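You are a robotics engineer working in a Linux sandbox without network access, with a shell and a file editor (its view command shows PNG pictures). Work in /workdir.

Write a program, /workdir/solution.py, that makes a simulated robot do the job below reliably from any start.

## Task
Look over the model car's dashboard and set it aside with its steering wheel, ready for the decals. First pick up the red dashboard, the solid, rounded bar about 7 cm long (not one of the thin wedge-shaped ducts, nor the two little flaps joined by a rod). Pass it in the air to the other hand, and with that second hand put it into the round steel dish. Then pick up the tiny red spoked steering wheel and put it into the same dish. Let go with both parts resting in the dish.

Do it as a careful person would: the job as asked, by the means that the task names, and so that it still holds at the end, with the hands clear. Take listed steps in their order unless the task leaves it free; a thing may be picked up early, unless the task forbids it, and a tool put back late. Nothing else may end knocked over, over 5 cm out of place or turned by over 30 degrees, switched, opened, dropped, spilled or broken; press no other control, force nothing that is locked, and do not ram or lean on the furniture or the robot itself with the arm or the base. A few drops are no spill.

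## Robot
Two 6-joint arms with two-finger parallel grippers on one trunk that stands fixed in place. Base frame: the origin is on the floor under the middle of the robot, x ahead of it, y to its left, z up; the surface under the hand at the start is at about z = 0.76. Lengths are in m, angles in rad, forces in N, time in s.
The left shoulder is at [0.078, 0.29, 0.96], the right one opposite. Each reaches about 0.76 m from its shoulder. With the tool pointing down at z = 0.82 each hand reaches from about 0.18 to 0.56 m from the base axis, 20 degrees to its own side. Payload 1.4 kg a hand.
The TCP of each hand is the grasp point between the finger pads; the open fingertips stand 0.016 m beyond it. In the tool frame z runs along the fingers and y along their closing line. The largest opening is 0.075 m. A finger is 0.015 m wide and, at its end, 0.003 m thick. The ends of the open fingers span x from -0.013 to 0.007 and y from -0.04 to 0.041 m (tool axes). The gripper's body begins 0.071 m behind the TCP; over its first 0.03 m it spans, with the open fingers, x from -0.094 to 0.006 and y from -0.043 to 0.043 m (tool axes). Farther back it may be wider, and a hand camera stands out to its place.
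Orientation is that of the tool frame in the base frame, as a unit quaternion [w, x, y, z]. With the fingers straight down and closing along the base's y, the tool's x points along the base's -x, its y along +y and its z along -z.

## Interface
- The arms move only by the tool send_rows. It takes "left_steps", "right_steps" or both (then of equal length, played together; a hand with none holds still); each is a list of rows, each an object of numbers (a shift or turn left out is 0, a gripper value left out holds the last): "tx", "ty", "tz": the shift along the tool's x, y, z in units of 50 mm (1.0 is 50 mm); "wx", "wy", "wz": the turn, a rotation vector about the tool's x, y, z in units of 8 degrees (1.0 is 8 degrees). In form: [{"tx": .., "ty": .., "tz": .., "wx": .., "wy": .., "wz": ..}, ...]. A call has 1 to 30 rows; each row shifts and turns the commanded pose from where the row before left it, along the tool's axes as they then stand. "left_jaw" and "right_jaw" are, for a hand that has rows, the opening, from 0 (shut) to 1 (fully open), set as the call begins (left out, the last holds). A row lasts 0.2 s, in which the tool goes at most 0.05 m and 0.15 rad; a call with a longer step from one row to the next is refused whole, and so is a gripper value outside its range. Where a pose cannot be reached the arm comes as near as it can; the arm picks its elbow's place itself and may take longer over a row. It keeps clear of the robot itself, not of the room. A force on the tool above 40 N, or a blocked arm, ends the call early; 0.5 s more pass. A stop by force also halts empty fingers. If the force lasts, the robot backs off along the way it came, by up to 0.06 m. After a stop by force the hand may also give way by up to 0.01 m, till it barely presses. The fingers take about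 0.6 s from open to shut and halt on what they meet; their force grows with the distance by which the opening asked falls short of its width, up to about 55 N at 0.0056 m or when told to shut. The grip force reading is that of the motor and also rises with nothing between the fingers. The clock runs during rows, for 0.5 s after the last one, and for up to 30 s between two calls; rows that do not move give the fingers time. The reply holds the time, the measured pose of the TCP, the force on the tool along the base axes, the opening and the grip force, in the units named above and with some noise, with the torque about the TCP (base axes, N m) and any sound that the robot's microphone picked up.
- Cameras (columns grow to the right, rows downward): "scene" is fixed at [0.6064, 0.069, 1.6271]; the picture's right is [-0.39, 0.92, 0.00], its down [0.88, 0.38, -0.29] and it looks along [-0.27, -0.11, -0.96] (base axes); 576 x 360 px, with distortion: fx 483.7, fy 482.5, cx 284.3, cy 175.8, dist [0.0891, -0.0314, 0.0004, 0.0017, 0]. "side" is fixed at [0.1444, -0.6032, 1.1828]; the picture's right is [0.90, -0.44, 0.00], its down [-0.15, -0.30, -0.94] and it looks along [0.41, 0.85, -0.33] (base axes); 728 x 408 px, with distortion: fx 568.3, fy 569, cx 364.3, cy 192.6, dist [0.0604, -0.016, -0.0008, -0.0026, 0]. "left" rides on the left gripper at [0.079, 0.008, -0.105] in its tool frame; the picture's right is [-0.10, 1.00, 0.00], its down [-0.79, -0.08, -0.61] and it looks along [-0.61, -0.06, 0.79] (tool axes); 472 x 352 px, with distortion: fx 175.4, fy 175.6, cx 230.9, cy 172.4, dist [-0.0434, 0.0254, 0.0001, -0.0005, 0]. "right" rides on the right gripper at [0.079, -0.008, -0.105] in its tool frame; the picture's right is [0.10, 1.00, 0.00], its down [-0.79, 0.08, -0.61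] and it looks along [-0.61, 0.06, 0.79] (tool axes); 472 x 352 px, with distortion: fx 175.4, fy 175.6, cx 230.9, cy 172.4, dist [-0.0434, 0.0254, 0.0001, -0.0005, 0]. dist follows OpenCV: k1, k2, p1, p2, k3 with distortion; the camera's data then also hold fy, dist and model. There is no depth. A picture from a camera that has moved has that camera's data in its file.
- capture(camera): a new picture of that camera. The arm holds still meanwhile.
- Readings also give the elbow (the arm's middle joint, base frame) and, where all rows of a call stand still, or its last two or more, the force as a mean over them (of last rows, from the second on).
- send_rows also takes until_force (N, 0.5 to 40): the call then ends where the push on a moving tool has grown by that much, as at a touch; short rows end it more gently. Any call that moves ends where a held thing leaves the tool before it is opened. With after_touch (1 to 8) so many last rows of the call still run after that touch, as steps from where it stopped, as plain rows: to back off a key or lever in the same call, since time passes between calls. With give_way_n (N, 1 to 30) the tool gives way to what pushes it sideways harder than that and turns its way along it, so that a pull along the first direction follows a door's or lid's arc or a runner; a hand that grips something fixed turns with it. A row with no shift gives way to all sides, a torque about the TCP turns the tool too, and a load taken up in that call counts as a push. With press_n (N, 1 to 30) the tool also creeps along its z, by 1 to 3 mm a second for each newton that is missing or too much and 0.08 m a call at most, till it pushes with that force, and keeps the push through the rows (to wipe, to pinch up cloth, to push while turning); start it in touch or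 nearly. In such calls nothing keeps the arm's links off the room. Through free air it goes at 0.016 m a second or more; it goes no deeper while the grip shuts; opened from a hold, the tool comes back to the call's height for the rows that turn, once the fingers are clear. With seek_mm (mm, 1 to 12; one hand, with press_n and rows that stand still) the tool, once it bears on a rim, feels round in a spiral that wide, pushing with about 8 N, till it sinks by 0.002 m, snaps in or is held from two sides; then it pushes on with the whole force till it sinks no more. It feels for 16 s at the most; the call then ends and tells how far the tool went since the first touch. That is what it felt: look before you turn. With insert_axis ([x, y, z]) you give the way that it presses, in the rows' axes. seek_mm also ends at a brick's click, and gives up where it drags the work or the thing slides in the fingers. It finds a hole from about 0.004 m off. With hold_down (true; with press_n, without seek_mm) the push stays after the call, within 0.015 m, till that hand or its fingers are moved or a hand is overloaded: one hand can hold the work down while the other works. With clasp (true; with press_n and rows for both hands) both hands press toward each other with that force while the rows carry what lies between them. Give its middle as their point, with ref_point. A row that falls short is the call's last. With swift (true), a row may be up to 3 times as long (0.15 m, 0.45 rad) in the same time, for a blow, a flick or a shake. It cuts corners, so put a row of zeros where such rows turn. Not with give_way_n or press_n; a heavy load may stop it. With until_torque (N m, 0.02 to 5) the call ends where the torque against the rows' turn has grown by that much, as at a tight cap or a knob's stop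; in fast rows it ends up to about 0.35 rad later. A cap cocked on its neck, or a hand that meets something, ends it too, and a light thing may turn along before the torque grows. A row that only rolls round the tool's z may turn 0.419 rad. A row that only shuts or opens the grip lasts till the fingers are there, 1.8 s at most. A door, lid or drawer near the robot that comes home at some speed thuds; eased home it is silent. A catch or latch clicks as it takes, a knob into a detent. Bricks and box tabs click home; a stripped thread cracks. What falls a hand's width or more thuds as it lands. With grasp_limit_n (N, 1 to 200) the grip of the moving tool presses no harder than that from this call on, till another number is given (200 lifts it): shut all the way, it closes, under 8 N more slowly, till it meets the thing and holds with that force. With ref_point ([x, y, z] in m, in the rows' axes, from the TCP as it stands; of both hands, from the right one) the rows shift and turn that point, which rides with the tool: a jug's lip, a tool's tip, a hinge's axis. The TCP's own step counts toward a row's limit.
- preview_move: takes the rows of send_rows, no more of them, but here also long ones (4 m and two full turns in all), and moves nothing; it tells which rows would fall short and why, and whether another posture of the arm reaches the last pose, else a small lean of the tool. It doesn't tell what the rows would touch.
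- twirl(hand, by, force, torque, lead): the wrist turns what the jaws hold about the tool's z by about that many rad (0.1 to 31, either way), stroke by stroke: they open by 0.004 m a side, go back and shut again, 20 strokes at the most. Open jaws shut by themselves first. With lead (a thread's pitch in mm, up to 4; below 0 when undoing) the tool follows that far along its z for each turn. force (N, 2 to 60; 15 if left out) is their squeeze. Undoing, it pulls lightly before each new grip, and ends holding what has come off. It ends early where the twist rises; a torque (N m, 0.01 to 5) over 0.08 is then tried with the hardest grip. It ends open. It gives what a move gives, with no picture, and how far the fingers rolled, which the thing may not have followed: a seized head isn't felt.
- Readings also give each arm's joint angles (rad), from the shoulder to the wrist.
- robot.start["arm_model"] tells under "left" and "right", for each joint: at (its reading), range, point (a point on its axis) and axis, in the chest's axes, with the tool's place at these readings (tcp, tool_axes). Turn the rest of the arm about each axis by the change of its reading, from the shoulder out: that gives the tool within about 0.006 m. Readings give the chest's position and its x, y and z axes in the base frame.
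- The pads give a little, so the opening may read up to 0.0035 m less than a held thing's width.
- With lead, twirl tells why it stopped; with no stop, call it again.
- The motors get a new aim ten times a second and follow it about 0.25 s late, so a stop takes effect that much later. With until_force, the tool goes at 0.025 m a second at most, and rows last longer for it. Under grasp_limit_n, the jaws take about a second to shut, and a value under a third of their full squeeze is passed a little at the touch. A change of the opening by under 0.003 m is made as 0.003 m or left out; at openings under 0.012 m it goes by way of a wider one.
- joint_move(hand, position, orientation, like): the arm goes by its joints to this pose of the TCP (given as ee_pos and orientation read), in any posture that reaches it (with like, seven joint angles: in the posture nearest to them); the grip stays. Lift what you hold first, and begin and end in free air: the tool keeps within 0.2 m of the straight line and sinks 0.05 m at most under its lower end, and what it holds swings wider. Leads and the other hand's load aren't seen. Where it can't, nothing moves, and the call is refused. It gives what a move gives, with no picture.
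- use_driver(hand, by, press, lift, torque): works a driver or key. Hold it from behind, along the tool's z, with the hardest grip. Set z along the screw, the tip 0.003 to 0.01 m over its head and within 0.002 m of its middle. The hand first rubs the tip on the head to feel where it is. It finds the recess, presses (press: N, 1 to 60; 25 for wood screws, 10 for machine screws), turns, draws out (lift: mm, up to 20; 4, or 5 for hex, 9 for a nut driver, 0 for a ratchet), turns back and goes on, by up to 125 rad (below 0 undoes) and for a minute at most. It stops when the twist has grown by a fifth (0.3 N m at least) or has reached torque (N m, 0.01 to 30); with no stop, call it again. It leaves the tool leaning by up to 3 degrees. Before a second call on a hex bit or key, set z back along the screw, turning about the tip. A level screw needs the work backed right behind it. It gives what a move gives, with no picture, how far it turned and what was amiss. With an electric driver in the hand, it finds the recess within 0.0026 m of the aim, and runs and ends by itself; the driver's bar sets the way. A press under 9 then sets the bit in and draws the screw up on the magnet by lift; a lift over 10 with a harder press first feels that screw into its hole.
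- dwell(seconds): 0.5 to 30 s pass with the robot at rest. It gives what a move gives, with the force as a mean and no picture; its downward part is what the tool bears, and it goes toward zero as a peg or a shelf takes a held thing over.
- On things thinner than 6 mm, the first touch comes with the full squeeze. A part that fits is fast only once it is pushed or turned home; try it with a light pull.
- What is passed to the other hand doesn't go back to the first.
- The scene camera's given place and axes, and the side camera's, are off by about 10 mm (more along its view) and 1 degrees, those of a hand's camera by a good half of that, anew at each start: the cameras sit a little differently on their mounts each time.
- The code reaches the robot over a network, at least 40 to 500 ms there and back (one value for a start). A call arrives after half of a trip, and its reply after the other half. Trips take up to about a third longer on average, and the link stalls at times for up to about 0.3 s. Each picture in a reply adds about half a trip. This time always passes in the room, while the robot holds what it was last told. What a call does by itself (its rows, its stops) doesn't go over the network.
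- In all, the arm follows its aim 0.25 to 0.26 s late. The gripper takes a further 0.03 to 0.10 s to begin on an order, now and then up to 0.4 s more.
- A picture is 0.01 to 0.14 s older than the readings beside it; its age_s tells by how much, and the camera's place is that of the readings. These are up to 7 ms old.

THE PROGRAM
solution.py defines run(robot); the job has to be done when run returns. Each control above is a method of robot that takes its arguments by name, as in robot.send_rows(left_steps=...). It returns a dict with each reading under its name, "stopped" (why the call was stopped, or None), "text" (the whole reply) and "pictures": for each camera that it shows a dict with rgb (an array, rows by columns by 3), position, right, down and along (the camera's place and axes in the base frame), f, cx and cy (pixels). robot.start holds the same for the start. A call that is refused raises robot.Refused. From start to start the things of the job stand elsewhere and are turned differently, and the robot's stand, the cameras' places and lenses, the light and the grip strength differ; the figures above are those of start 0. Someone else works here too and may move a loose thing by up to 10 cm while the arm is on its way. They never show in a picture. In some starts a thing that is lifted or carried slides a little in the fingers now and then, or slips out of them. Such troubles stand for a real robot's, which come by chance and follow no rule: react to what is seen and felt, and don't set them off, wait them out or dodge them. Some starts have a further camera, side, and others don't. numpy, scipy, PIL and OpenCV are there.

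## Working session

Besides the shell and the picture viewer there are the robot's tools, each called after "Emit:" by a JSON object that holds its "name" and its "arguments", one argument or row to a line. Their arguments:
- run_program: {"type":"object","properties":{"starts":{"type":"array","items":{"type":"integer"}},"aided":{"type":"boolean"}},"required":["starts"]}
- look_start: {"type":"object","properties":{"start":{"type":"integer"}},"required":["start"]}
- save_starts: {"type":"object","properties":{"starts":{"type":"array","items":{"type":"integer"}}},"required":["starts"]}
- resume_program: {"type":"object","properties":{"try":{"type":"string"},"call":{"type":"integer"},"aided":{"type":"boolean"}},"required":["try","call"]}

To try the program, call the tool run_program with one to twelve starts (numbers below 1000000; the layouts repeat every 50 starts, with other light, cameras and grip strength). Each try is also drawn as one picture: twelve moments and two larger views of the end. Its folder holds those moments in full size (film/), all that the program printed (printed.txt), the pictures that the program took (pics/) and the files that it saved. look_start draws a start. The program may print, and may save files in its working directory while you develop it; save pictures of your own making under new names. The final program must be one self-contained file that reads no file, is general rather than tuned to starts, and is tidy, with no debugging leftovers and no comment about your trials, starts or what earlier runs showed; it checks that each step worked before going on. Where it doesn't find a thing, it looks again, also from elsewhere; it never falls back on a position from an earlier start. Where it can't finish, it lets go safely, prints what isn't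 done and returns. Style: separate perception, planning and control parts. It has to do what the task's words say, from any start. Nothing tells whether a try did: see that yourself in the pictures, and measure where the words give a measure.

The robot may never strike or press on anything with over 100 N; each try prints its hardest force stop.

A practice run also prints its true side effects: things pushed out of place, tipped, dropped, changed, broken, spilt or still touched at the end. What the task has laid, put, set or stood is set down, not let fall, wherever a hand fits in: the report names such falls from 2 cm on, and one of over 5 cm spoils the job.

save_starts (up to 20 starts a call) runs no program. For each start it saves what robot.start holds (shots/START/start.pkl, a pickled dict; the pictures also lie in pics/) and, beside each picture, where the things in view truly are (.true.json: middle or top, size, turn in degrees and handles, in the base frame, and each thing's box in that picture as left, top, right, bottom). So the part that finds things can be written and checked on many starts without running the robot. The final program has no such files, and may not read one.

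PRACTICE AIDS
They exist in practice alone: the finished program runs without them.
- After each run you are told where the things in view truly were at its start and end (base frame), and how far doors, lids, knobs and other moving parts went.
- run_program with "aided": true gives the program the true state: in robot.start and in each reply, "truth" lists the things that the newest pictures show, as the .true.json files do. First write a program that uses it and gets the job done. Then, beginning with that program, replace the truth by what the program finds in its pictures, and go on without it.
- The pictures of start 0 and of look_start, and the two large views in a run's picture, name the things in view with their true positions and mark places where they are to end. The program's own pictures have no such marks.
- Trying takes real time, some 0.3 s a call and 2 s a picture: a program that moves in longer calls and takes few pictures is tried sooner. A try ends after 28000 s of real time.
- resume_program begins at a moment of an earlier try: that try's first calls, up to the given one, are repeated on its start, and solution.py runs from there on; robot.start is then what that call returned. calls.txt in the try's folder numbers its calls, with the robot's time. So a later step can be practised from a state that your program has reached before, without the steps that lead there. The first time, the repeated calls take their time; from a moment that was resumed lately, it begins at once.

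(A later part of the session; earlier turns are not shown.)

```bash
cd /workdir && wc -l src/*.py && cat src/1_head.py && cat src/3_planning.py
```

```text
  146 src/1_head.py
  434 src/2_perception.py
  257 src/3_planning.py
  418 src/4_control.py
 1255 total
"""Set a model car's dashboard and steering wheel aside in the steel dish.

One hand picks the dashboard up and passes it in the air to the other, which lays it in the
dish; the steering wheel is then laid beside it. The fixed cameras only tell roughly where
things are. Every grasp and release is aimed with the hand cameras, relative to the fingers.

Poses are 4x4 matrices; lengths are in m and angles in rad.
"""
from collections import Counter
from dataclasses import dataclass, replace

import cv2
import numpy as np
from numpy.linalg import inv, norm
from scipy import ndimage
from scipy.linalg import block_diag
from scipy.spatial import cKDTree
from scipy.spatial.transform import Rotation

DEG = np.pi / 180
DOWN = np.array([0.0, 0.0, -1.0])
STILL = np.eye(4)
NO_POINTS = np.zeros((0, 2))
TABLE_Z = 0.76
BENCH_MIDDLE = np.array([0.5, 0.0, TABLE_Z])
BENCH_RADIUS = 0.48
BENCH_NEAREST_X = 0.25
REACH = 0.72
COARSEST_PIXEL = 0.0037

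DASHBOARD_LENGTH = 0.067
DASHBOARD_THICKNESS = 0.008
DASHBOARD_WIDTHS = np.array([11.5, 18, 18, 13, 12.5, 11.5, 7.5, 5.5]) / 1000  # hood end first
WHEEL_RADIUS = 0.008
DISH_RADIUS = 0.042
DISH_FLOOR_RADIUS = 0.029
DISH_HEIGHT = 0.017
DISH_DEPTH = 0.0155

FULL_OPENING = 0.075
TIP_Z = 0.016
FINGER_EDGE_X = 0.006
# Sections of a finger from tip to root, in tool axes: z, x of the sloping edge, and the
# thickness at the straight and at the sloping edge.
FINGER_SECTIONS = ((TIP_Z, -0.0050, 0.0027, 0.002), (-0.0114, -0.0293, 0.0075, 0.003),
                   (-0.035, -0.0502, 0.0172, 0.005), (-0.060, -0.0940, 0.0330, 0.015))
# The outermost corners of the fingers' roots and of the hand camera.
BODY_POINTS = np.array([(x, side * y, z) for side in (-1, 1) for x, y, z in (
    (-0.110, 0.045, -0.055), (0.006, 0.045, -0.055), (0.075, 0.030, -0.090), (0.108, 0.030, -0.110))])
CAMERA_PLACE = (0.079, 0.0, -0.105)
PINCH_Z = 0.013
# How far each joint trails its aim before friction lets it move.
JOINT_LAG = np.array([0.2, 0.6, 0.25, 0.1, 0.2, 0.25]) * DEG

HOVER = 0.06
CARRY_HEIGHT = 0.04
HANDOVER_HEIGHT = 0.06
HANDOVER_SPACING = 0.023
STANDOFFS = (0.06, 0.03)
TAKING_OPENING = 0.032
FINGER_GAP = 0.011
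RELEASE_GAP = 0.009
DASHBOARD_GRIP = 20
WHEEL_GRIP = 8
STEP_LIMIT = 30
REPEAT_LIMIT = 5
# The tool orientations from which plans are chosen.
HEADINGS = np.arange(0, 360, 10) * DEG
ROLLS = np.arange(-50, 51, 5) * DEG
PITCHES = np.arange(-35, 16, 5) * DEG
# Holds on the dashboard: the end left free (1 is the thin one), and the offset from its middle
# toward the thin end.
HOLDS = ((1, 0.0), (-1, 0.005))
# Places and headings from which the left hand looks over the bench; mirrored for the right.
LOOKOUTS = ((0.40, 0.15, -20 * DEG), (0.46, 0.02, -35 * DEG), (0.30, 0.05, -45 * DEG), (0.42, 0.32, 5 * DEG))


class Setback(Exception):
    """A step did not work; the job may try again."""


# --------------------------------------------------------------------------------------------
# Geometry
# --------------------------------------------------------------------------------------------

def pose_of(axes=np.eye(3), origin=(0, 0, 0)):
    """A pose, or a stack of poses for a stack of axes."""
    pose = np.tile(np.eye(4), np.shape(axes)[:-2] + (1, 1))
    pose[..., :3, :3], pose[..., :3, 3] = axes, origin
    return pose


def shift(x=0.0, y=0.0, z=0.0):
    return pose_of(origin=(x, y, z))


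def turn(x=0.0, y=0.0, z=0.0):
    return pose_of(cv2.Rodrigues(np.array([x, y, z], float))[0])


def nudge(parameters):
    """Poses from three shifts and a rotation vector each."""
    return pose_of(Rotation.from_rotvec(parameters[..., 3:]).as_matrix(), parameters[..., :3])


def rotation_vector(pose):
    return Rotation.from_matrix(pose[..., :3, :3]).as_rotvec()


def close_to(pose, other, distance, angle):
    """Whether two poses agree, heights aside."""
    return norm((pose - other)[:2, 3]) < distance and norm(rotation_vector(inv(pose) @ other)) < angle


def apply(pose, points):
    """Transform points by one pose or by a stack of poses."""
    return np.asarray(points) @ np.swapaxes(pose[..., :3, :3], -1, -2) + (
        pose[..., None, :3, 3] if pose.ndim > 2 else pose[:3, 3])


def unit(vectors):
    return vectors / (norm(vectors, axis=-1, keepdims=True) + 1e-12)


def grid(*axes):
    return np.stack(np.meshgrid(*axes, indexing="ij"), -1)


def circle(radius, count):
    bearings = np.linspace(0, 2 * np.pi, count, endpoint=False)
    return radius * np.column_stack([np.cos(bearings), np.sin(bearings), np.zeros(count)])


def finger_sections(opening):
    """Corners of both fingers, indexed by finger, section and corner."""
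    finger = np.array([[(FINGER_EDGE_X, 0, z), (FINGER_EDGE_X, straight, z), (x, sloping, z), (x, 0, z)]
                       for z, x, straight, sloping in FINGER_SECTIONS]) + (0, opening / 2, 0)
    return np.stack([finger, finger * (1, -1, 1)])


def fingertip_points(opening):
    """Points along the edges of the last few centimetres of both fingers."""
    sections = finger_sections(opening)
    return np.linspace(sections[:, 0], sections[:, 1], 8).reshape(-1, 3)



# --------------------------------------------------------------------------------------------
# Planning
# --------------------------------------------------------------------------------------------

class Arm:
    """An arm's kinematics, for many poses at once."""

    def __init__(self, readings, side):
        model = {name: np.array(value) for name, value in readings["arm_model"][side].items()}
        chest = pose_of(np.transpose(readings["chest axes"]), readings["chest position"])
        moving = np.ptp(model["range"], axis=1) > 0
        self.home, self.limits = model["at"][moving], model["range"][moving] + (DEG, -DEG)
        self.points = apply(chest, model["point"][moving])
        self.axes = unit(model["axis"][moving] @ chest[:3, :3].T)
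        self.tool = chest @ pose_of(Rotation.from_matrix(model["tool_axes"].T).as_matrix(), model["tcp"])
        upper_arm, forearm = unit(np.diff(self.points[1:4], axis=0))
        self.limits[2, 0] = self.home[2] - np.arccos(upper_arm @ forearm) + 20 * DEG

    def distance(self, thing):
        return norm(thing.centre - self.points[0, :2])

    def forward(self, angles):
        """Tool poses for rows of joint angles, and their Jacobians."""
        chain, axes, points = np.eye(4)[None], [], []
        for axis, point, angle in zip(self.axes, self.points, (angles - self.home).T):
            chain = chain @ pose_of(Rotation.from_rotvec(np.outer(angle, axis)).as_matrix(), point) @ shift(*-point)
            axes.append(chain[:, :3, :3] @ axis)
            points.append(chain[:, :3, :3] @ point + chain[:, :3, 3])
        poses = chain @ self.tool
        jacobians = np.concatenate([np.cross(axes, poses[:, :3, 3] - points), axes], 2)
        return poses, jacobians.transpose(1, 2, 0)

    def solve(self, poses):
        """Joint angles nearest to tool poses, and the least angle left to a limit (below 0: out of reach)."""
        angles = np.tile(self.home, (len(poses), 1))
        weights = np.repeat([1, 0.1], 3)
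        for _ in range(22):
            reached, jacobians = self.forward(angles)
            error = weights * np.hstack([(poses - reached)[:, :3, 3], rotation_vector(poses @ inv(reached))])
            jacobians = weights[:, None] * jacobians
            pull = np.einsum("nij,ni->nj", jacobians, error)
            jacobians *= np.where(pull > 0, angles < self.limits[:, 1], angles > self.limits[:, 0])[:, None]
            transposed = jacobians.transpose(0, 2, 1)
            change = np.linalg.solve(transposed @ jacobians + 2e-5 * np.eye(6), transposed @ error[..., None])[..., 0]
            angles = np.clip(angles + np.clip(change, -0.3, 0.3), *self.limits.T)
        margin = np.minimum(angles - self.limits[:, 0], self.limits[:, 1] - angles).min(1)
        return angles, np.where(norm(error, axis=1) < 5e-4, margin, -1)

    def strain(self, poses):
        """A cost that grows as a joint nears its limit."""
        margin = self.solve(poses)[1]
        return np.where(margin > 2 * DEG, (np.maximum(22 * DEG - margin, 0) / (6 * DEG)) ** 2, np.inf)

    def path(self, start, goal):
        """Joint angles from start to goal along a straight line, easing in and out."""
        ends = self.solve(np.array([start, goal]))[0]
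        size = max(norm((goal - start)[:3, 3]) / 0.022, norm(ends[1] - ends[0]) / 0.085)
        share = (1 - np.cos(np.linspace(0, np.pi, int(size + 2 * size ** 0.5) + 3)))[:, None] / 2
        poses = self.forward(ends[0] + share * (ends[1] - ends[0]))[0]
        poses[:, :3, 3] = start[:3, 3] + share * (goal - start)[:3, 3]
        return self.solve(poses)[0]


@dataclass
class Load:
    """A held part as a box in the tool's frame. Its x runs along the part, its z toward the underside."""
    pose: np.ndarray
    size: tuple

    def corners(self, margin):
        return apply(self.pose, grid(*[(-1, 1)] * 3).reshape(-1, 3) * (np.array(self.size) / 2 + margin))

    def points(self):
        """Points along the box's edges, drawn in toward its ends as the parts are."""
        points = grid(np.linspace(-1, 1, 9), [-1, 1], [-1, 1]).reshape(-1, 3)
        points[:, 1:] *= 1 - 0.6 * points[:, :1] ** 4
        return apply(self.pose, points * self.size / 2)


@dataclass
class Grasp:
    """A tool pose with the open fingertips on the table, either side of a part."""
    pose: np.ndarray
    opening: float
    load: Load
    cost: float
    spot: np.ndarray
    offset: float

    def moved_to(self, part, table):
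        """The same grasp on the part as it is now seen."""
        spot = np.append(part.section(self.offset)[0], table)
        return replace(self, pose=shift(*(spot - self.spot)) @ self.pose, spot=spot)


def cheapest(costs, further_costs, batch=250):
    """Index and total of the cheapest option; `further_costs` is only asked about those that may still win."""
    best, lowest = None, np.inf
    for indices in np.array_split(np.argsort(costs), len(costs) // batch + 1):
        if costs[indices[0]] >= lowest:
            break
        totals = costs[indices] + further_costs(indices)
        if totals.min() < lowest:
            best, lowest = indices[totals.argmin()], totals.min()
    return best, lowest


def leanings(headings, rolls, pitches):
    """Tool orientations with the fingers down: x along a heading, rolled about x, then pitched about y."""
    angles = grid(headings, rolls, pitches).reshape(-1, 3)
    return pose_of(Rotation.from_euler("ZXY", angles + (0, np.pi, 0)).as_matrix()), angles.T


def turning_cost(poses, present):
    """A small cost that keeps a plan from flipping between equally good orientations."""
    return np.minimum(norm(rotation_vector(poses @ inv(present)), axis=1) / (15 * DEG), 1.0)


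def reach_cost(arm, poses):
    return np.maximum(arm.strain(poses), arm.strain(shift(z=HOVER) @ poses))


def best_grasp(arm, present, poses, pitches, costs, spot, end, offset, size, clutter):
    """Stand each orientation on the table around a spot, and take the cheapest that is clear and in reach."""
    opening = size[1] + 2 * FINGER_GAP
    pinches = np.outer(np.clip(-0.012 * pitches, -0.002, 0.0035), (1, 0, 0)) + (0, 0, PINCH_Z)  # near the lower corner
    poses[:, :3, 3] = spot - np.einsum("nij,nj->ni", poses[:, :3, :3], pinches)
    poses[:, 2, 3] += spot[2] - apply(poses, fingertip_points(opening))[..., 2].min(1)
    costs = np.where(apply(poses, BODY_POINTS)[..., 2].min(1) > spot[2] + 0.028, costs, np.inf)
    tree = cKDTree(clutter)

    def further_costs(indices):
        points = apply(poses[indices], fingertip_points(opening))
        gaps = np.where(points[..., 2] < spot[2] + 0.024, tree.query(points[..., :2])[0], np.inf).min(1)
        return (np.maximum(0.007 - gaps, 0) / 0.003) ** 2 + reach_cost(arm, poses[indices])

    best, cost = cheapest(costs + turning_cost(poses, present), further_costs)
    if best is None:
        return None
    load = Load(shift(*pinches[best]) @ turn(y=-pitches[best]) @ shift(x=-end * offset), size)
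    return Grasp(poses[best], opening, load, cost, spot, offset)


def plan_dashboard_grasp(arm, present, part, table, clutter):
    """Grasp the dashboard across its width, leaving one end free. None if it is out of reach."""
    grasps = []
    for end, offset in HOLDS:
        middle, width = part.section(offset)
        heading = np.arctan2(*(end * part.axis)[::-1])
        poses, (headings, rolls, pitches) = leanings(heading + np.arange(-24, 25, 8) * DEG, np.arange(-32, 33, 4) * DEG,
                                                     PITCHES)
        costs = ((headings - heading) / (10 * DEG)) ** 2 + (rolls / (7 * DEG)) ** 2 + (pitches / (20 * DEG)) ** 2
        grasps.append(best_grasp(arm, present, poses, pitches, costs, np.append(middle, table), end, offset,
                                 (DASHBOARD_LENGTH, width, DASHBOARD_THICKNESS), clutter))
    return min(filter(None, grasps), key=lambda grasp: grasp.cost, default=None)


def plan_wheel_grasp(arm, present, part, table, clutter):
    """Grasp the steering wheel across its rim with both fingertips equally low. None if it is out of reach."""
    poses, (_, rolls, pitches) = leanings(HEADINGS, np.arange(-6, 7, 3) * DEG,
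                                          PITCHES)
    costs = (rolls / (2 * DEG)) ** 2 + (pitches / (10 * DEG)) ** 2
    return best_grasp(arm, present, poses, pitches, costs, np.append(part.centre, table), 1, 0.0,
                      (2 * WHEEL_RADIUS, 2 * WHEEL_RADIUS, 0.003), clutter)


def taking_pose(load, side):
    """The second tool's pose in the first one's frame: facing it along the bar, a quarter turn round."""
    axis, centre = load.pose[:3, 0], load.pose[:3, 3]
    along = ((0, 0, PINCH_Z) - centre) @ axis + HANDOVER_SPACING + 0.012 * max(axis[2], 0)
    along = min(along, load.size[0] / 2 - 0.007)
    depth = TIP_Z - 0.002 - load.size[1] / 2
    return load.pose @ shift(x=along) @ turn(x=-side * np.pi / 2) @ turn(z=np.pi) @ shift(z=-depth)


def plan_handover(giver, taker, load):
    """The first tool's pose for the handover, and the side from which the second comes.

    The bar is held level over the table, and each tool leans toward its own shoulder.
    """
    places = grid([0.41, 0.44], [-0.04, 0.0, 0.04], [TABLE_Z + HANDOVER_HEIGHT]).reshape(-1, 3)
    bars, (_, rolls, _) = leanings(HEADINGS, np.array([-55, -45, -35, 35, 45, 55]) * DEG, [0])
    toward_giver = bars[:, 1, 2] * np.sign(taker.points[0, 1]) > 0.3
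    bars, rolls = bars[toward_giver], np.tile(rolls[toward_giver], len(places))
    giving = np.concatenate([shift(*place) @ bars for place in places]) @ inv(load.pose)
    taking = np.where(rolls[:, None, None] > 0, giving @ taking_pose(load, 1), giving @ taking_pose(load, -1))
    margins = np.min([giver.solve(giving)[1], giver.solve(giving @ shift(z=-STANDOFFS[1]))[1] + 5 * DEG,
                      taker.solve(taking)[1], taker.solve(taking @ shift(z=-STANDOFFS[0]))[1]], 0)
    best = np.argmax(margins - 0.3 * np.abs(np.abs(rolls) - 45 * DEG))
    if margins[best] < 0:
        raise Setback("no pose for the handover is in reach")
    return giving[best], np.sign(rolls[best])


def dish_surface(dish, contents, points):
    """Height of the table, the dish or what lies in it, under each point."""
    floor = dish.rim[2] - DISH_DEPTH
    heights = np.interp(norm(points[..., :2] - dish.centre, axis=-1),
                        [DISH_FLOOR_RADIUS, DISH_RADIUS, DISH_RADIUS + 0.005, DISH_RADIUS + 0.008],
                        [floor, dish.rim[2], dish.rim[2], floor])
    covered = cKDTree(dish.centre + contents.points).query(points[..., :2], distance_upper_bound=0.002)[0] < 1
    return np.where(covered, dish.rim[2] + 0.003, heights)


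def free_spots(contents):
    """The middle of an empty dish, else the roomiest spot on either side of what lies in it."""
    if len(contents.points) == 0:
        return [np.zeros(2)]
    offsets = np.arange(-DISH_FLOOR_RADIUS, DISH_FLOOR_RADIUS, 0.001)
    spots = grid(offsets, offsets).reshape(-1, 2)
    room = np.minimum(cKDTree(contents.points).query(spots)[0], DISH_FLOOR_RADIUS + 0.003 - norm(spots, axis=1))
    first = spots[room.argmax()]
    return [first, spots[np.where(norm(spots - first, axis=1) > 0.032, room, -1).argmax()]]


def slant(poses, dish):
    """How far from straight down the hand camera looks into the dish."""
    return np.arccos(unit(dish.rim - apply(poses, [CAMERA_PLACE])[:, 0]) @ DOWN)


def plan_release(arm, present, load, opening, dish, contents):
    """The tool pose that brings a held part low in the dish, right way up, in plain view and with room to open."""
    turned, (_, rolls, pitches) = leanings(HEADINGS, ROLLS, PITCHES)
    outline = np.vstack([load.points(), fingertip_points(opening)[::3]])
    underside = (turned @ load.pose)[:, 2, 2]
    poses, costs = [], []
    for spot in free_spots(contents):
        options = turned.copy()
        options[:, :3, 3] = dish.rim + np.append(spot, -DISH_DEPTH) - (turned @ load.pose)[:, :3, 3]
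        points = apply(options, outline)
        height = (dish_surface(dish, contents, points) - points[..., 2]).max(1)
        options[:, 2, 3] += height
        cost = ((height / 0.005) ** 2 + (rolls / (40 * DEG)) ** 2 + (pitches / (40 * DEG)) ** 2 + 3 * underside
                + (np.maximum(slant(options, dish) - 50 * DEG, 0) / (7 * DEG)) ** 2)
        poses.append(options)
        costs.append(np.where(apply(options, BODY_POINTS)[..., 2].min(1) > dish.rim[2] + 0.012, cost, np.inf))
    poses = np.concatenate(poses)
    best, cost = cheapest(np.concatenate(costs) + turning_cost(poses, present), lambda i: reach_cost(arm, poses[i]))
    return (None if best is None else poses[best]), cost


def relay_cost(giver, taker, part, dish):
    """How awkward it is for one arm to pick the dashboard up and the other to lay it in the dish."""
    grasp = plan_dashboard_grasp(giver, giver.tool, part, TABLE_Z, NO_POINTS)
    if grasp is None:
        return np.inf
    load = Load(inv(taking_pose(grasp.load, np.sign(giver.points[0, 1]))) @ grasp.load.pose, grasp.load.size)
    return grasp.cost + plan_release(taker, taker.tool, load, 0.015, dish, Contents(NO_POINTS))[1]


def plan_inspection(arm, present, dish):
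    """A tool pose from which the hand camera looks steeply into the dish."""
    poses = shift(*dish.rim) @ leanings(HEADINGS, ROLLS, PITCHES)[0] @ shift(z=-0.08)
    swing = norm(rotation_vector(poses @ inv(present)), axis=1)
    best, _ = cheapest((slant(poses, dish) / (15 * DEG)) ** 2 + swing / (60 * DEG), lambda i: arm.strain(poses[i]))
    return None if best is None else poses[best]
```

```bash
cd /workdir && cat src/4_control.py
```

```text
# --------------------------------------------------------------------------------------------
# Control
# --------------------------------------------------------------------------------------------

def take_view(robot, camera):
    return View(robot.capture(camera=camera)["pictures"][camera])


def small_steps(poses):
    """The way through a series of poses, in steps short enough for one row each."""
    steps, reached = [], poses[0]
    for pose in poses[1:]:
        way = inv(reached) @ pose
        pieces = int(max(norm(way[:3, 3]) / 0.045, norm(rotation_vector(way)) / 0.14)) + 1
        steps += [shift(*way[:3, 3] / pieces) @ turn(*rotation_vector(way) / pieces)] * pieces
        reached = reached @ np.linalg.matrix_power(steps[-1], pieces)
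    return steps


class Hand:
    """Moves one arm and its gripper, and looks through its camera."""

    def __init__(self, robot, side):
        self.robot, self.side = robot, side
        self.outward = 1 if side == "left" else -1
        self.arm = Arm(robot.start, side)
        self.read(robot.start)
        self.aim = self.pose
        self.first_shot = View(robot.start["pictures"][side]), self.opening
        self.stated_mount = inv(self.pose) @ self.first_shot[0].pose
        self.load = self.mount = None

    def read(self, reply):
        w, x, y, z = reply[f"{self.side}_orientation"]
        self.pose = pose_of(Rotation.from_quat([x, y, z, w]).as_matrix(), reply[f"{self.side}_ee_pos"])
        self.opening = reply[f"{self.side}_width"]

    def calibrate(self):
        """Find how the camera truly sits, from the fingers at two openings."""
        self.set_opening(0.025)
        shots = self.first_shot, (take_view(self.robot, self.side), self.opening)
        mount, quality = calibrate_mount(self.stated_mount, shots)
        self.mount = mount if quality > 0.5 else self.stated_mount

    def look(self):
        view = take_view(self.robot, self.side)
        self.pose = view.pose @ inv(self.stated_mount)
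        return view.ride_on(self.pose, self.mount, self.opening)

    def send(self, steps, **options):
        """Play steps, each a small pose in the frame of the one before."""
        rows = [dict(zip(("tx", "ty", "tz", "wx", "wy", "wz"),
                         np.append(step[:3, 3] / 0.05, rotation_vector(step) / (8 * DEG)).tolist())) for step in steps]
        try:
            reply = self.robot.send_rows(**{f"{self.side}_steps": rows}, **options)
        except self.robot.Refused as refusal:
            raise Setback(f"a move was refused: {refusal}") from refusal
        self.read(reply)
        if reply["stopped"] or "out of reach" in reply["text"]:
            self.aim = self.pose
            raise Setback(reply["stopped"] or "a move fell short")
        for step in steps:
            self.aim = self.aim @ step

    def follow(self, poses):
        """Lead the aim through a series of poses, and let the arm come to rest."""
        steps = small_steps([self.aim, *poses])
        for first in range(0, len(steps), 27):
            self.send(steps[first:first + 27] + [STILL] * 3)

    def step_to(self, target):
        """Go straight to a pose, aiming each moving joint ahead by what friction holds it back."""
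        path = self.arm.path(self.pose, target)
        lead = self.arm.solve(self.aim[None])[0][0] - path[0]
        drift = np.clip(lead - np.clip(lead, -JOINT_LAG - DEG, JOINT_LAG + DEG), -2 * DEG, 2 * DEG)
        aims = []
        for change, angles in zip(np.diff(path, axis=0), path[1:]):
            lead = lead + (drift + np.sign(change) * JOINT_LAG - lead) * np.minimum(np.abs(change) / (2 * DEG), 1)
            aims.append(np.clip(angles + lead, *self.arm.limits.T))
        self.follow(self.arm.forward(np.array(aims))[0])
        lag = inv(self.pose) @ self.aim
        if norm(lag[:3, 3]) > 0.04 or norm(rotation_vector(lag)) > 8 * DEG:
            self.follow([self.pose])
            raise Setback("something held the arm back")

    def move(self, target, tolerance=0.003):
        """Go straight to a pose and take up what friction and sag leave."""
        for _ in range(4):
            self.step_to(target)
            if norm((target - self.pose)[:3, 3]) < tolerance:
                break

    def rise(self, height):
        """Go straight up, if need be, till the fingertips are so high over the table."""
        short = TABLE_Z + height - apply(self.pose, fingertip_points(self.opening))[:, 2].min()
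        if short > 0.004:
            self.move(shift(z=short) @ self.pose, 0.005)

    def travel(self, target, tolerance=0.003):
        """Go to a pose over what lies on the table."""
        if not close_to(self.pose, target, 0.015, 20 * DEG):
            self.rise(CARRY_HEIGHT)
        self.move(target, tolerance)

    def creep(self, target, direction, beyond=0.0):
        """Go to a pose, or up to `beyond` it, in small steps along a direction. True if it touches on the way."""
        travelled = pushed = 0.0
        while pushed < (0.008 if travelled > 0.003 else 0.018):
            ahead = (target - self.pose)[:3, 3] @ direction
            if ahead + beyond < 0.0008:
                return False
            step, before = np.clip(ahead + beyond, 0.0015, 0.003), self.pose
            aside = 0 if pushed else 0.6 * ((target - before)[:3, 3] - ahead * direction)
            self.step_to(shift(*(step * direction + aside)) @ before)
            progress = (self.pose - before)[:3, 3] @ direction
            travelled += progress
            pushed = pushed + step - progress if progress < 0.35 * step else 0.0
        self.step_to(shift(*((0.004 - pushed) * direction)) @ self.pose)
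        return True

    def set_opening(self, opening, **options):
        self.send([STILL], **{f"{self.side}_jaw": float(min(opening / FULL_OPENING, 1))}, **options)

    def grip(self, load):
        """Shut the fingers on a part; the steering wheel's thin rim gets less force than the bar."""
        self.load = load
        self.set_opening(0.0, grasp_limit_n=DASHBOARD_GRIP if load.size[0] == DASHBOARD_LENGTH else WHEEL_GRIP)
        self.check_hold("the fingers shut on nothing")

    def holds(self):
        if self.load:
            self.send([STILL] * 2)
            if self.opening < 0.002:
                self.load = None
        return self.load is not None

    def check_hold(self, complaint="the part slipped out"):
        if not self.holds():
            raise Setback(complaint)

    def let_go(self, opening):
        self.load = None
        self.set_opening(opening)

    def draw_back(self, distance):
        self.move(self.pose @ shift(z=-distance), 0.01)

    def park(self):
        """Get out of the way; with a part in the fingers, stay low over the table."""
        x, y, z = (0.40, 0.24, TABLE_Z + CARRY_HEIGHT + TIP_Z) if self.load else (0.25, 0.42, 0.95)
        place = shift(x, y * self.outward, z) @ turn(y=np.pi)
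        if not close_to(self.pose, place, 0.03, 10 * DEG):
            self.travel(place, 0.03)

    def clear_away(self):
        """Put a held part down on the table, and park."""
        if self.holds():
            self.park()
            self.creep(shift(z=-CARRY_HEIGHT) @ self.pose, DOWN, beyond=0.02)
            self.let_go(self.opening + 2 * FINGER_GAP)
        self.park()


class Job:
    """The steps of the task. Each can be begun again from wherever a setback has left things."""

    def __init__(self, robot):
        self.robot = robot
        self.hands = [Hand(robot, "left"), Hand(robot, "right")]
        self.first = self.second = self.dish = None
        self.passed = self.wheel_lifted = False
        self.contents = Contents(NO_POINTS)
        self.misses = []

    def advance(self):
        """Take the step that is due."""
        for hand in self.hands:
            if hand.mount is None:
                hand.calibrate()
        self.dish = self.dish or self.search(find_dishes, "dish")
        carriers = [hand for hand in self.hands if hand.holds()]
        if carriers:
            return self.lay_in_dish(carriers[0]) if self.passed else self.hand_over()
        if self.passed:
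            self.inspect_dish()
        if not self.contents.dashboard:
            self.fetch_dashboard()
        elif not self.contents.wheel:
            self.fetch_wheel()

    def undone(self):
        steps = (("passing the dashboard to the other hand", self.passed),
                 ("putting the dashboard into the dish", self.contents.dashboard),
                 ("putting the steering wheel into the dish", self.contents.wheel))
        return [step for step, done in steps if not done]

    def overviews(self):
        """Views of the whole bench: from the fixed camera, then from the hands, then from the side."""
        for hand in self.hands:
            hand.park()
        yield take_view(self.robot, "scene")
        for hand in self.hands:
            if not hand.load:
                hand.set_opening(FULL_OPENING)
                for x, y, heading in LOOKOUTS:
                    hand.travel(shift(x, y * hand.outward, TABLE_Z + 0.13) @ turn(z=heading * hand.outward)
                                @ turn(y=np.pi - 10 * DEG), 0.01)
                    yield hand.look()
                hand.park()
        if "side" in self.robot.start["pictures"]:
            yield take_view(self.robot, "side")

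    def within_reach(self, thing):
        """Whether a thing lies on the bench where a hand can get it, and not in the dish already."""
        in_dish = self.dish and norm(thing.centre - self.dish.centre) < DISH_RADIUS
        nearest = min(hand.arm.distance(thing) for hand in self.hands)
        return nearest < REACH and thing.centre[0] > BENCH_NEAREST_X and not in_dish

    def search(self, finder, name):
        """The first thing in reach that a finder sees, leaving out places where a close look found nothing."""
        for view in self.overviews():
            for thing in filter(self.within_reach, finder(view, BENCH_MIDDLE, BENCH_RADIUS, 0.001)):
                if all(norm(thing.centre - miss) > 0.005 for miss in self.misses):
                    return thing
        self.misses.clear()
        raise Setback(f"the {name} was not found")

    def make_way_for(self, hand):
        for other in self.hands:
            if other is not hand:
                other.park()

    def fetch_dashboard(self):
        part = self.search(find_dashboards, "dashboard")
        if not self.first:
            self.first, self.second = min((self.hands, self.hands[::-1]),
                                          key=lambda pair: relay_cost(pair[0].arm, pair[1].arm, part, self.dish))
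        self.pick_up(self.second if self.passed else self.first, part, find_dashboards, plan_dashboard_grasp)

    def fetch_wheel(self):
        part = self.search(find_wheels, "steering wheel")
        hand = min(self.hands, key=lambda hand: max(hand.arm.distance(part), hand.arm.distance(self.dish)))
        self.pick_up(hand, part, find_wheels, plan_wheel_grasp)
        self.wheel_lifted = True

    def pick_up(self, hand, part, finder, planner):
        """Close in on a part, looking again at each height, and lift it."""
        self.make_way_for(hand)
        table, level, allowance = TABLE_Z, 0, np.zeros(2)
        grasp = planner(hand.arm, hand.pose, part, table, NO_POINTS)
        for _ in range(14):
            if grasp is None:
                self.misses.append(part.centre)
                raise Setback("the part is out of reach")
            if level < 2:
                hand.travel(shift(*allowance, (HOVER, 0.02)[level]) @ grasp.pose)
                hand.set_opening(grasp.opening if level else FULL_OPENING)
            elif hand.creep(shift(*allowance) @ grasp.pose, DOWN, beyond=0.025):
                table = apply(hand.pose, fingertip_points(hand.opening))[:, 2].min()
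            else:
                raise Setback("the fingers did not reach the table")
            view = hand.look()
            found = finder(view, np.append(part.centre, table), 0.16, 0.0005)
            found = [other for other in filter(self.within_reach, found)
                     if norm(other.centre - part.centre) < 0.025 or (other.whole and level == 0)]
            if not found:
                if level == 0:
                    self.misses.append(part.centre)
                    raise Setback("the part is not where it was seen")
                level = 0
                continue
            part = min(found, key=lambda other: norm(other.centre - part.centre))
            if level == 0:
                grasp = planner(hand.arm, hand.pose, part, table, clutter_around(view, part, table))
            else:
                grasp = grasp.moved_to(part, table)
            if grasp is None or not close_to(hand.pose, grasp.pose, 0.015, 20 * DEG):
                level = 0
            elif level < 2:
                level += close_to(hand.pose, shift(*allowance) @ grasp.pose, 0.005, 10 * DEG) or level == 0
            elif np.all(np.abs((inv(hand.pose) @ grasp.pose)[:2, 3]) < (0.003, 0.005)):
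                hand.grip(grasp.load)
                hand.rise(CARRY_HEIGHT + table - TABLE_Z)
                return hand.check_hold()
            else:
                level, allowance = 1, allowance + np.clip((grasp.pose - hand.pose)[:2, 3] / 2, -0.003, 0.003)
        raise Setback("the fingers could not be set around the part")

    def sight_handover(self, side, measure):
        """Look through both hands' cameras; give the second hand's goal and its hold on the bar."""
        giver, taker = self.first, self.second
        giver.check_hold()
        giver_view, taker_view = giver.look(), taker.look()
        seen = locate_other_hand(giver_view, giver.pose, giver.opening, taker_view, taker.pose, taker.opening)
        if seen is None:
            raise Setback("the hands do not see each other")
        taker_view.ride_on(seen, taker.mount, taker.opening)
        bar = measure and measure_held_bar(giver.pose, (giver_view, taker_view))
        if bar:
            giver.load = Load(bar[0], (DASHBOARD_LENGTH, bar[1], DASHBOARD_THICKNESS))
        hold = taking_pose(giver.load, side)
        return taker.pose @ inv(seen) @ giver.pose @ hold, Load(inv(hold) @ giver.load.pose, giver.load.size)

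    def take_bar(self, side):
        """Steer the second hand's fingers around the bar's free end and shut them."""
        giver, taker = self.first, self.second
        goal = giver.pose @ taking_pose(giver.load, side)
        for standoff in STANDOFFS:
            taker.move(goal @ shift(z=-standoff))
            goal, load = self.sight_handover(side, measure=True)
        taker.creep(goal, goal[:3, 2])
        for _ in range(4):
            goal, load = self.sight_handover(side, measure=False)
            miss = apply(inv(taker.pose) @ goal, (0, 0, PINCH_Z)) - (0, 0, PINCH_Z)
            if np.all(np.abs(miss) < 0.0035):
                return taker.grip(load)
            taker.move(taker.pose @ shift(*miss), 0.0015)
        raise Setback("the second hand could not be set around the dashboard")

    def hand_over(self):
        giver, taker = self.first, self.second
        pose, side = plan_handover(giver.arm, taker.arm, giver.load)
        giver.travel(pose, 0.005)
        taker.set_opening(TAKING_OPENING)
        try:
            self.take_bar(side)
        except Setback:
            taker.let_go(TAKING_OPENING)
            taker.draw_back(STANDOFFS[0])
            taker.park()
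            giver.clear_away()
            raise
        giver.let_go(giver.opening + 0.016)
        self.passed = taker.holds()
        giver.draw_back(STANDOFFS[1])
        taker.check_hold("the dashboard fell during the handover")

    def dish_lost(self, complaint):
        """Forget the dish's place, so that it is searched for again."""
        self.misses.append(self.dish.centre)
        self.dish = None
        return Setback(complaint)

    def sight_dish(self, hand):
        """Find the dish anew from close by, and give the view."""
        view = hand.look()
        if hand.load:
            view.hide(apply(hand.pose, hand.load.corners(0.003)))
        dish = locate_dish(view, self.dish)
        if dish is None:
            raise self.dish_lost("the dish is not where it was seen")
        self.dish = dish
        return view

    def lay_in_dish(self, hand):
        """Lower the held part into the dish beside what lies there, looking again at each height, and let go."""
        self.make_way_for(hand)
        level, opening = 0, hand.opening + RELEASE_GAP
        for _ in range(10):
            if level == 0:
                pose, _ = plan_release(hand.arm, hand.pose, hand.load, opening, self.dish, self.contents)
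                if pose is None:
                    raise self.dish_lost("the dish is out of reach")
                from_rim = shift(*-self.dish.rim) @ pose
            target = shift(*self.dish.rim) @ from_rim
            if level < 2:
                hand.travel(shift(z=(0.038, 0.02)[level]) @ target)
            else:
                hand.creep(shift(z=0.002) @ target, DOWN)
            hand.check_hold()
            self.sight_dish(hand)
            target = shift(*self.dish.rim) @ from_rim
            if not close_to(hand.pose, target, 0.015, 20 * DEG):
                level = 0
            elif level < 2:
                level += close_to(hand.pose, target, 0.005, 10 * DEG) or level == 0
            elif close_to(hand.pose, target, 0.005, 10 * DEG):
                hand.let_go(opening)
                return hand.draw_back(0.04)
            else:
                level = 1
        raise Setback("the part could not be lowered into the dish")

    def inspect_dish(self):
        hand = min(self.hands, key=lambda hand: norm(hand.pose[:3, 3] - self.dish.rim))
        self.make_way_for(hand)
        pose = plan_inspection(hand.arm, hand.pose, self.dish)
        if pose is None:
            raise self.dish_lost("the dish is out of reach")
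        hand.travel(pose, 0.01)
        hand.set_opening(FULL_OPENING)
        self.contents = survey_dish(self.sight_dish(hand), self.dish)
        self.contents.wheel &= self.wheel_lifted

    def finish(self):
        """Leave both hands empty and clear of the bench."""
        for hand in sorted(self.hands, key=lambda hand: hand.load is not None):
            for _ in range(3):
                try:
                    hand.clear_away()
                    break
                except Setback as setback:
                    print(f"Setback: {setback}.")


def run(robot):
    job, setbacks = Job(robot), Counter()
    for _ in range(STEP_LIMIT):
        try:
            job.advance()
        except Setback as setback:
            print(f"Setback: {setback}.")
            setbacks[str(setback)] += 1
        if not job.undone() or REPEAT_LIMIT in setbacks.values():
            break
    job.finish()
    print(f"Not done: {'; '.join(job.undone())}." if job.undone() else "Both parts lie in the dish.")
```

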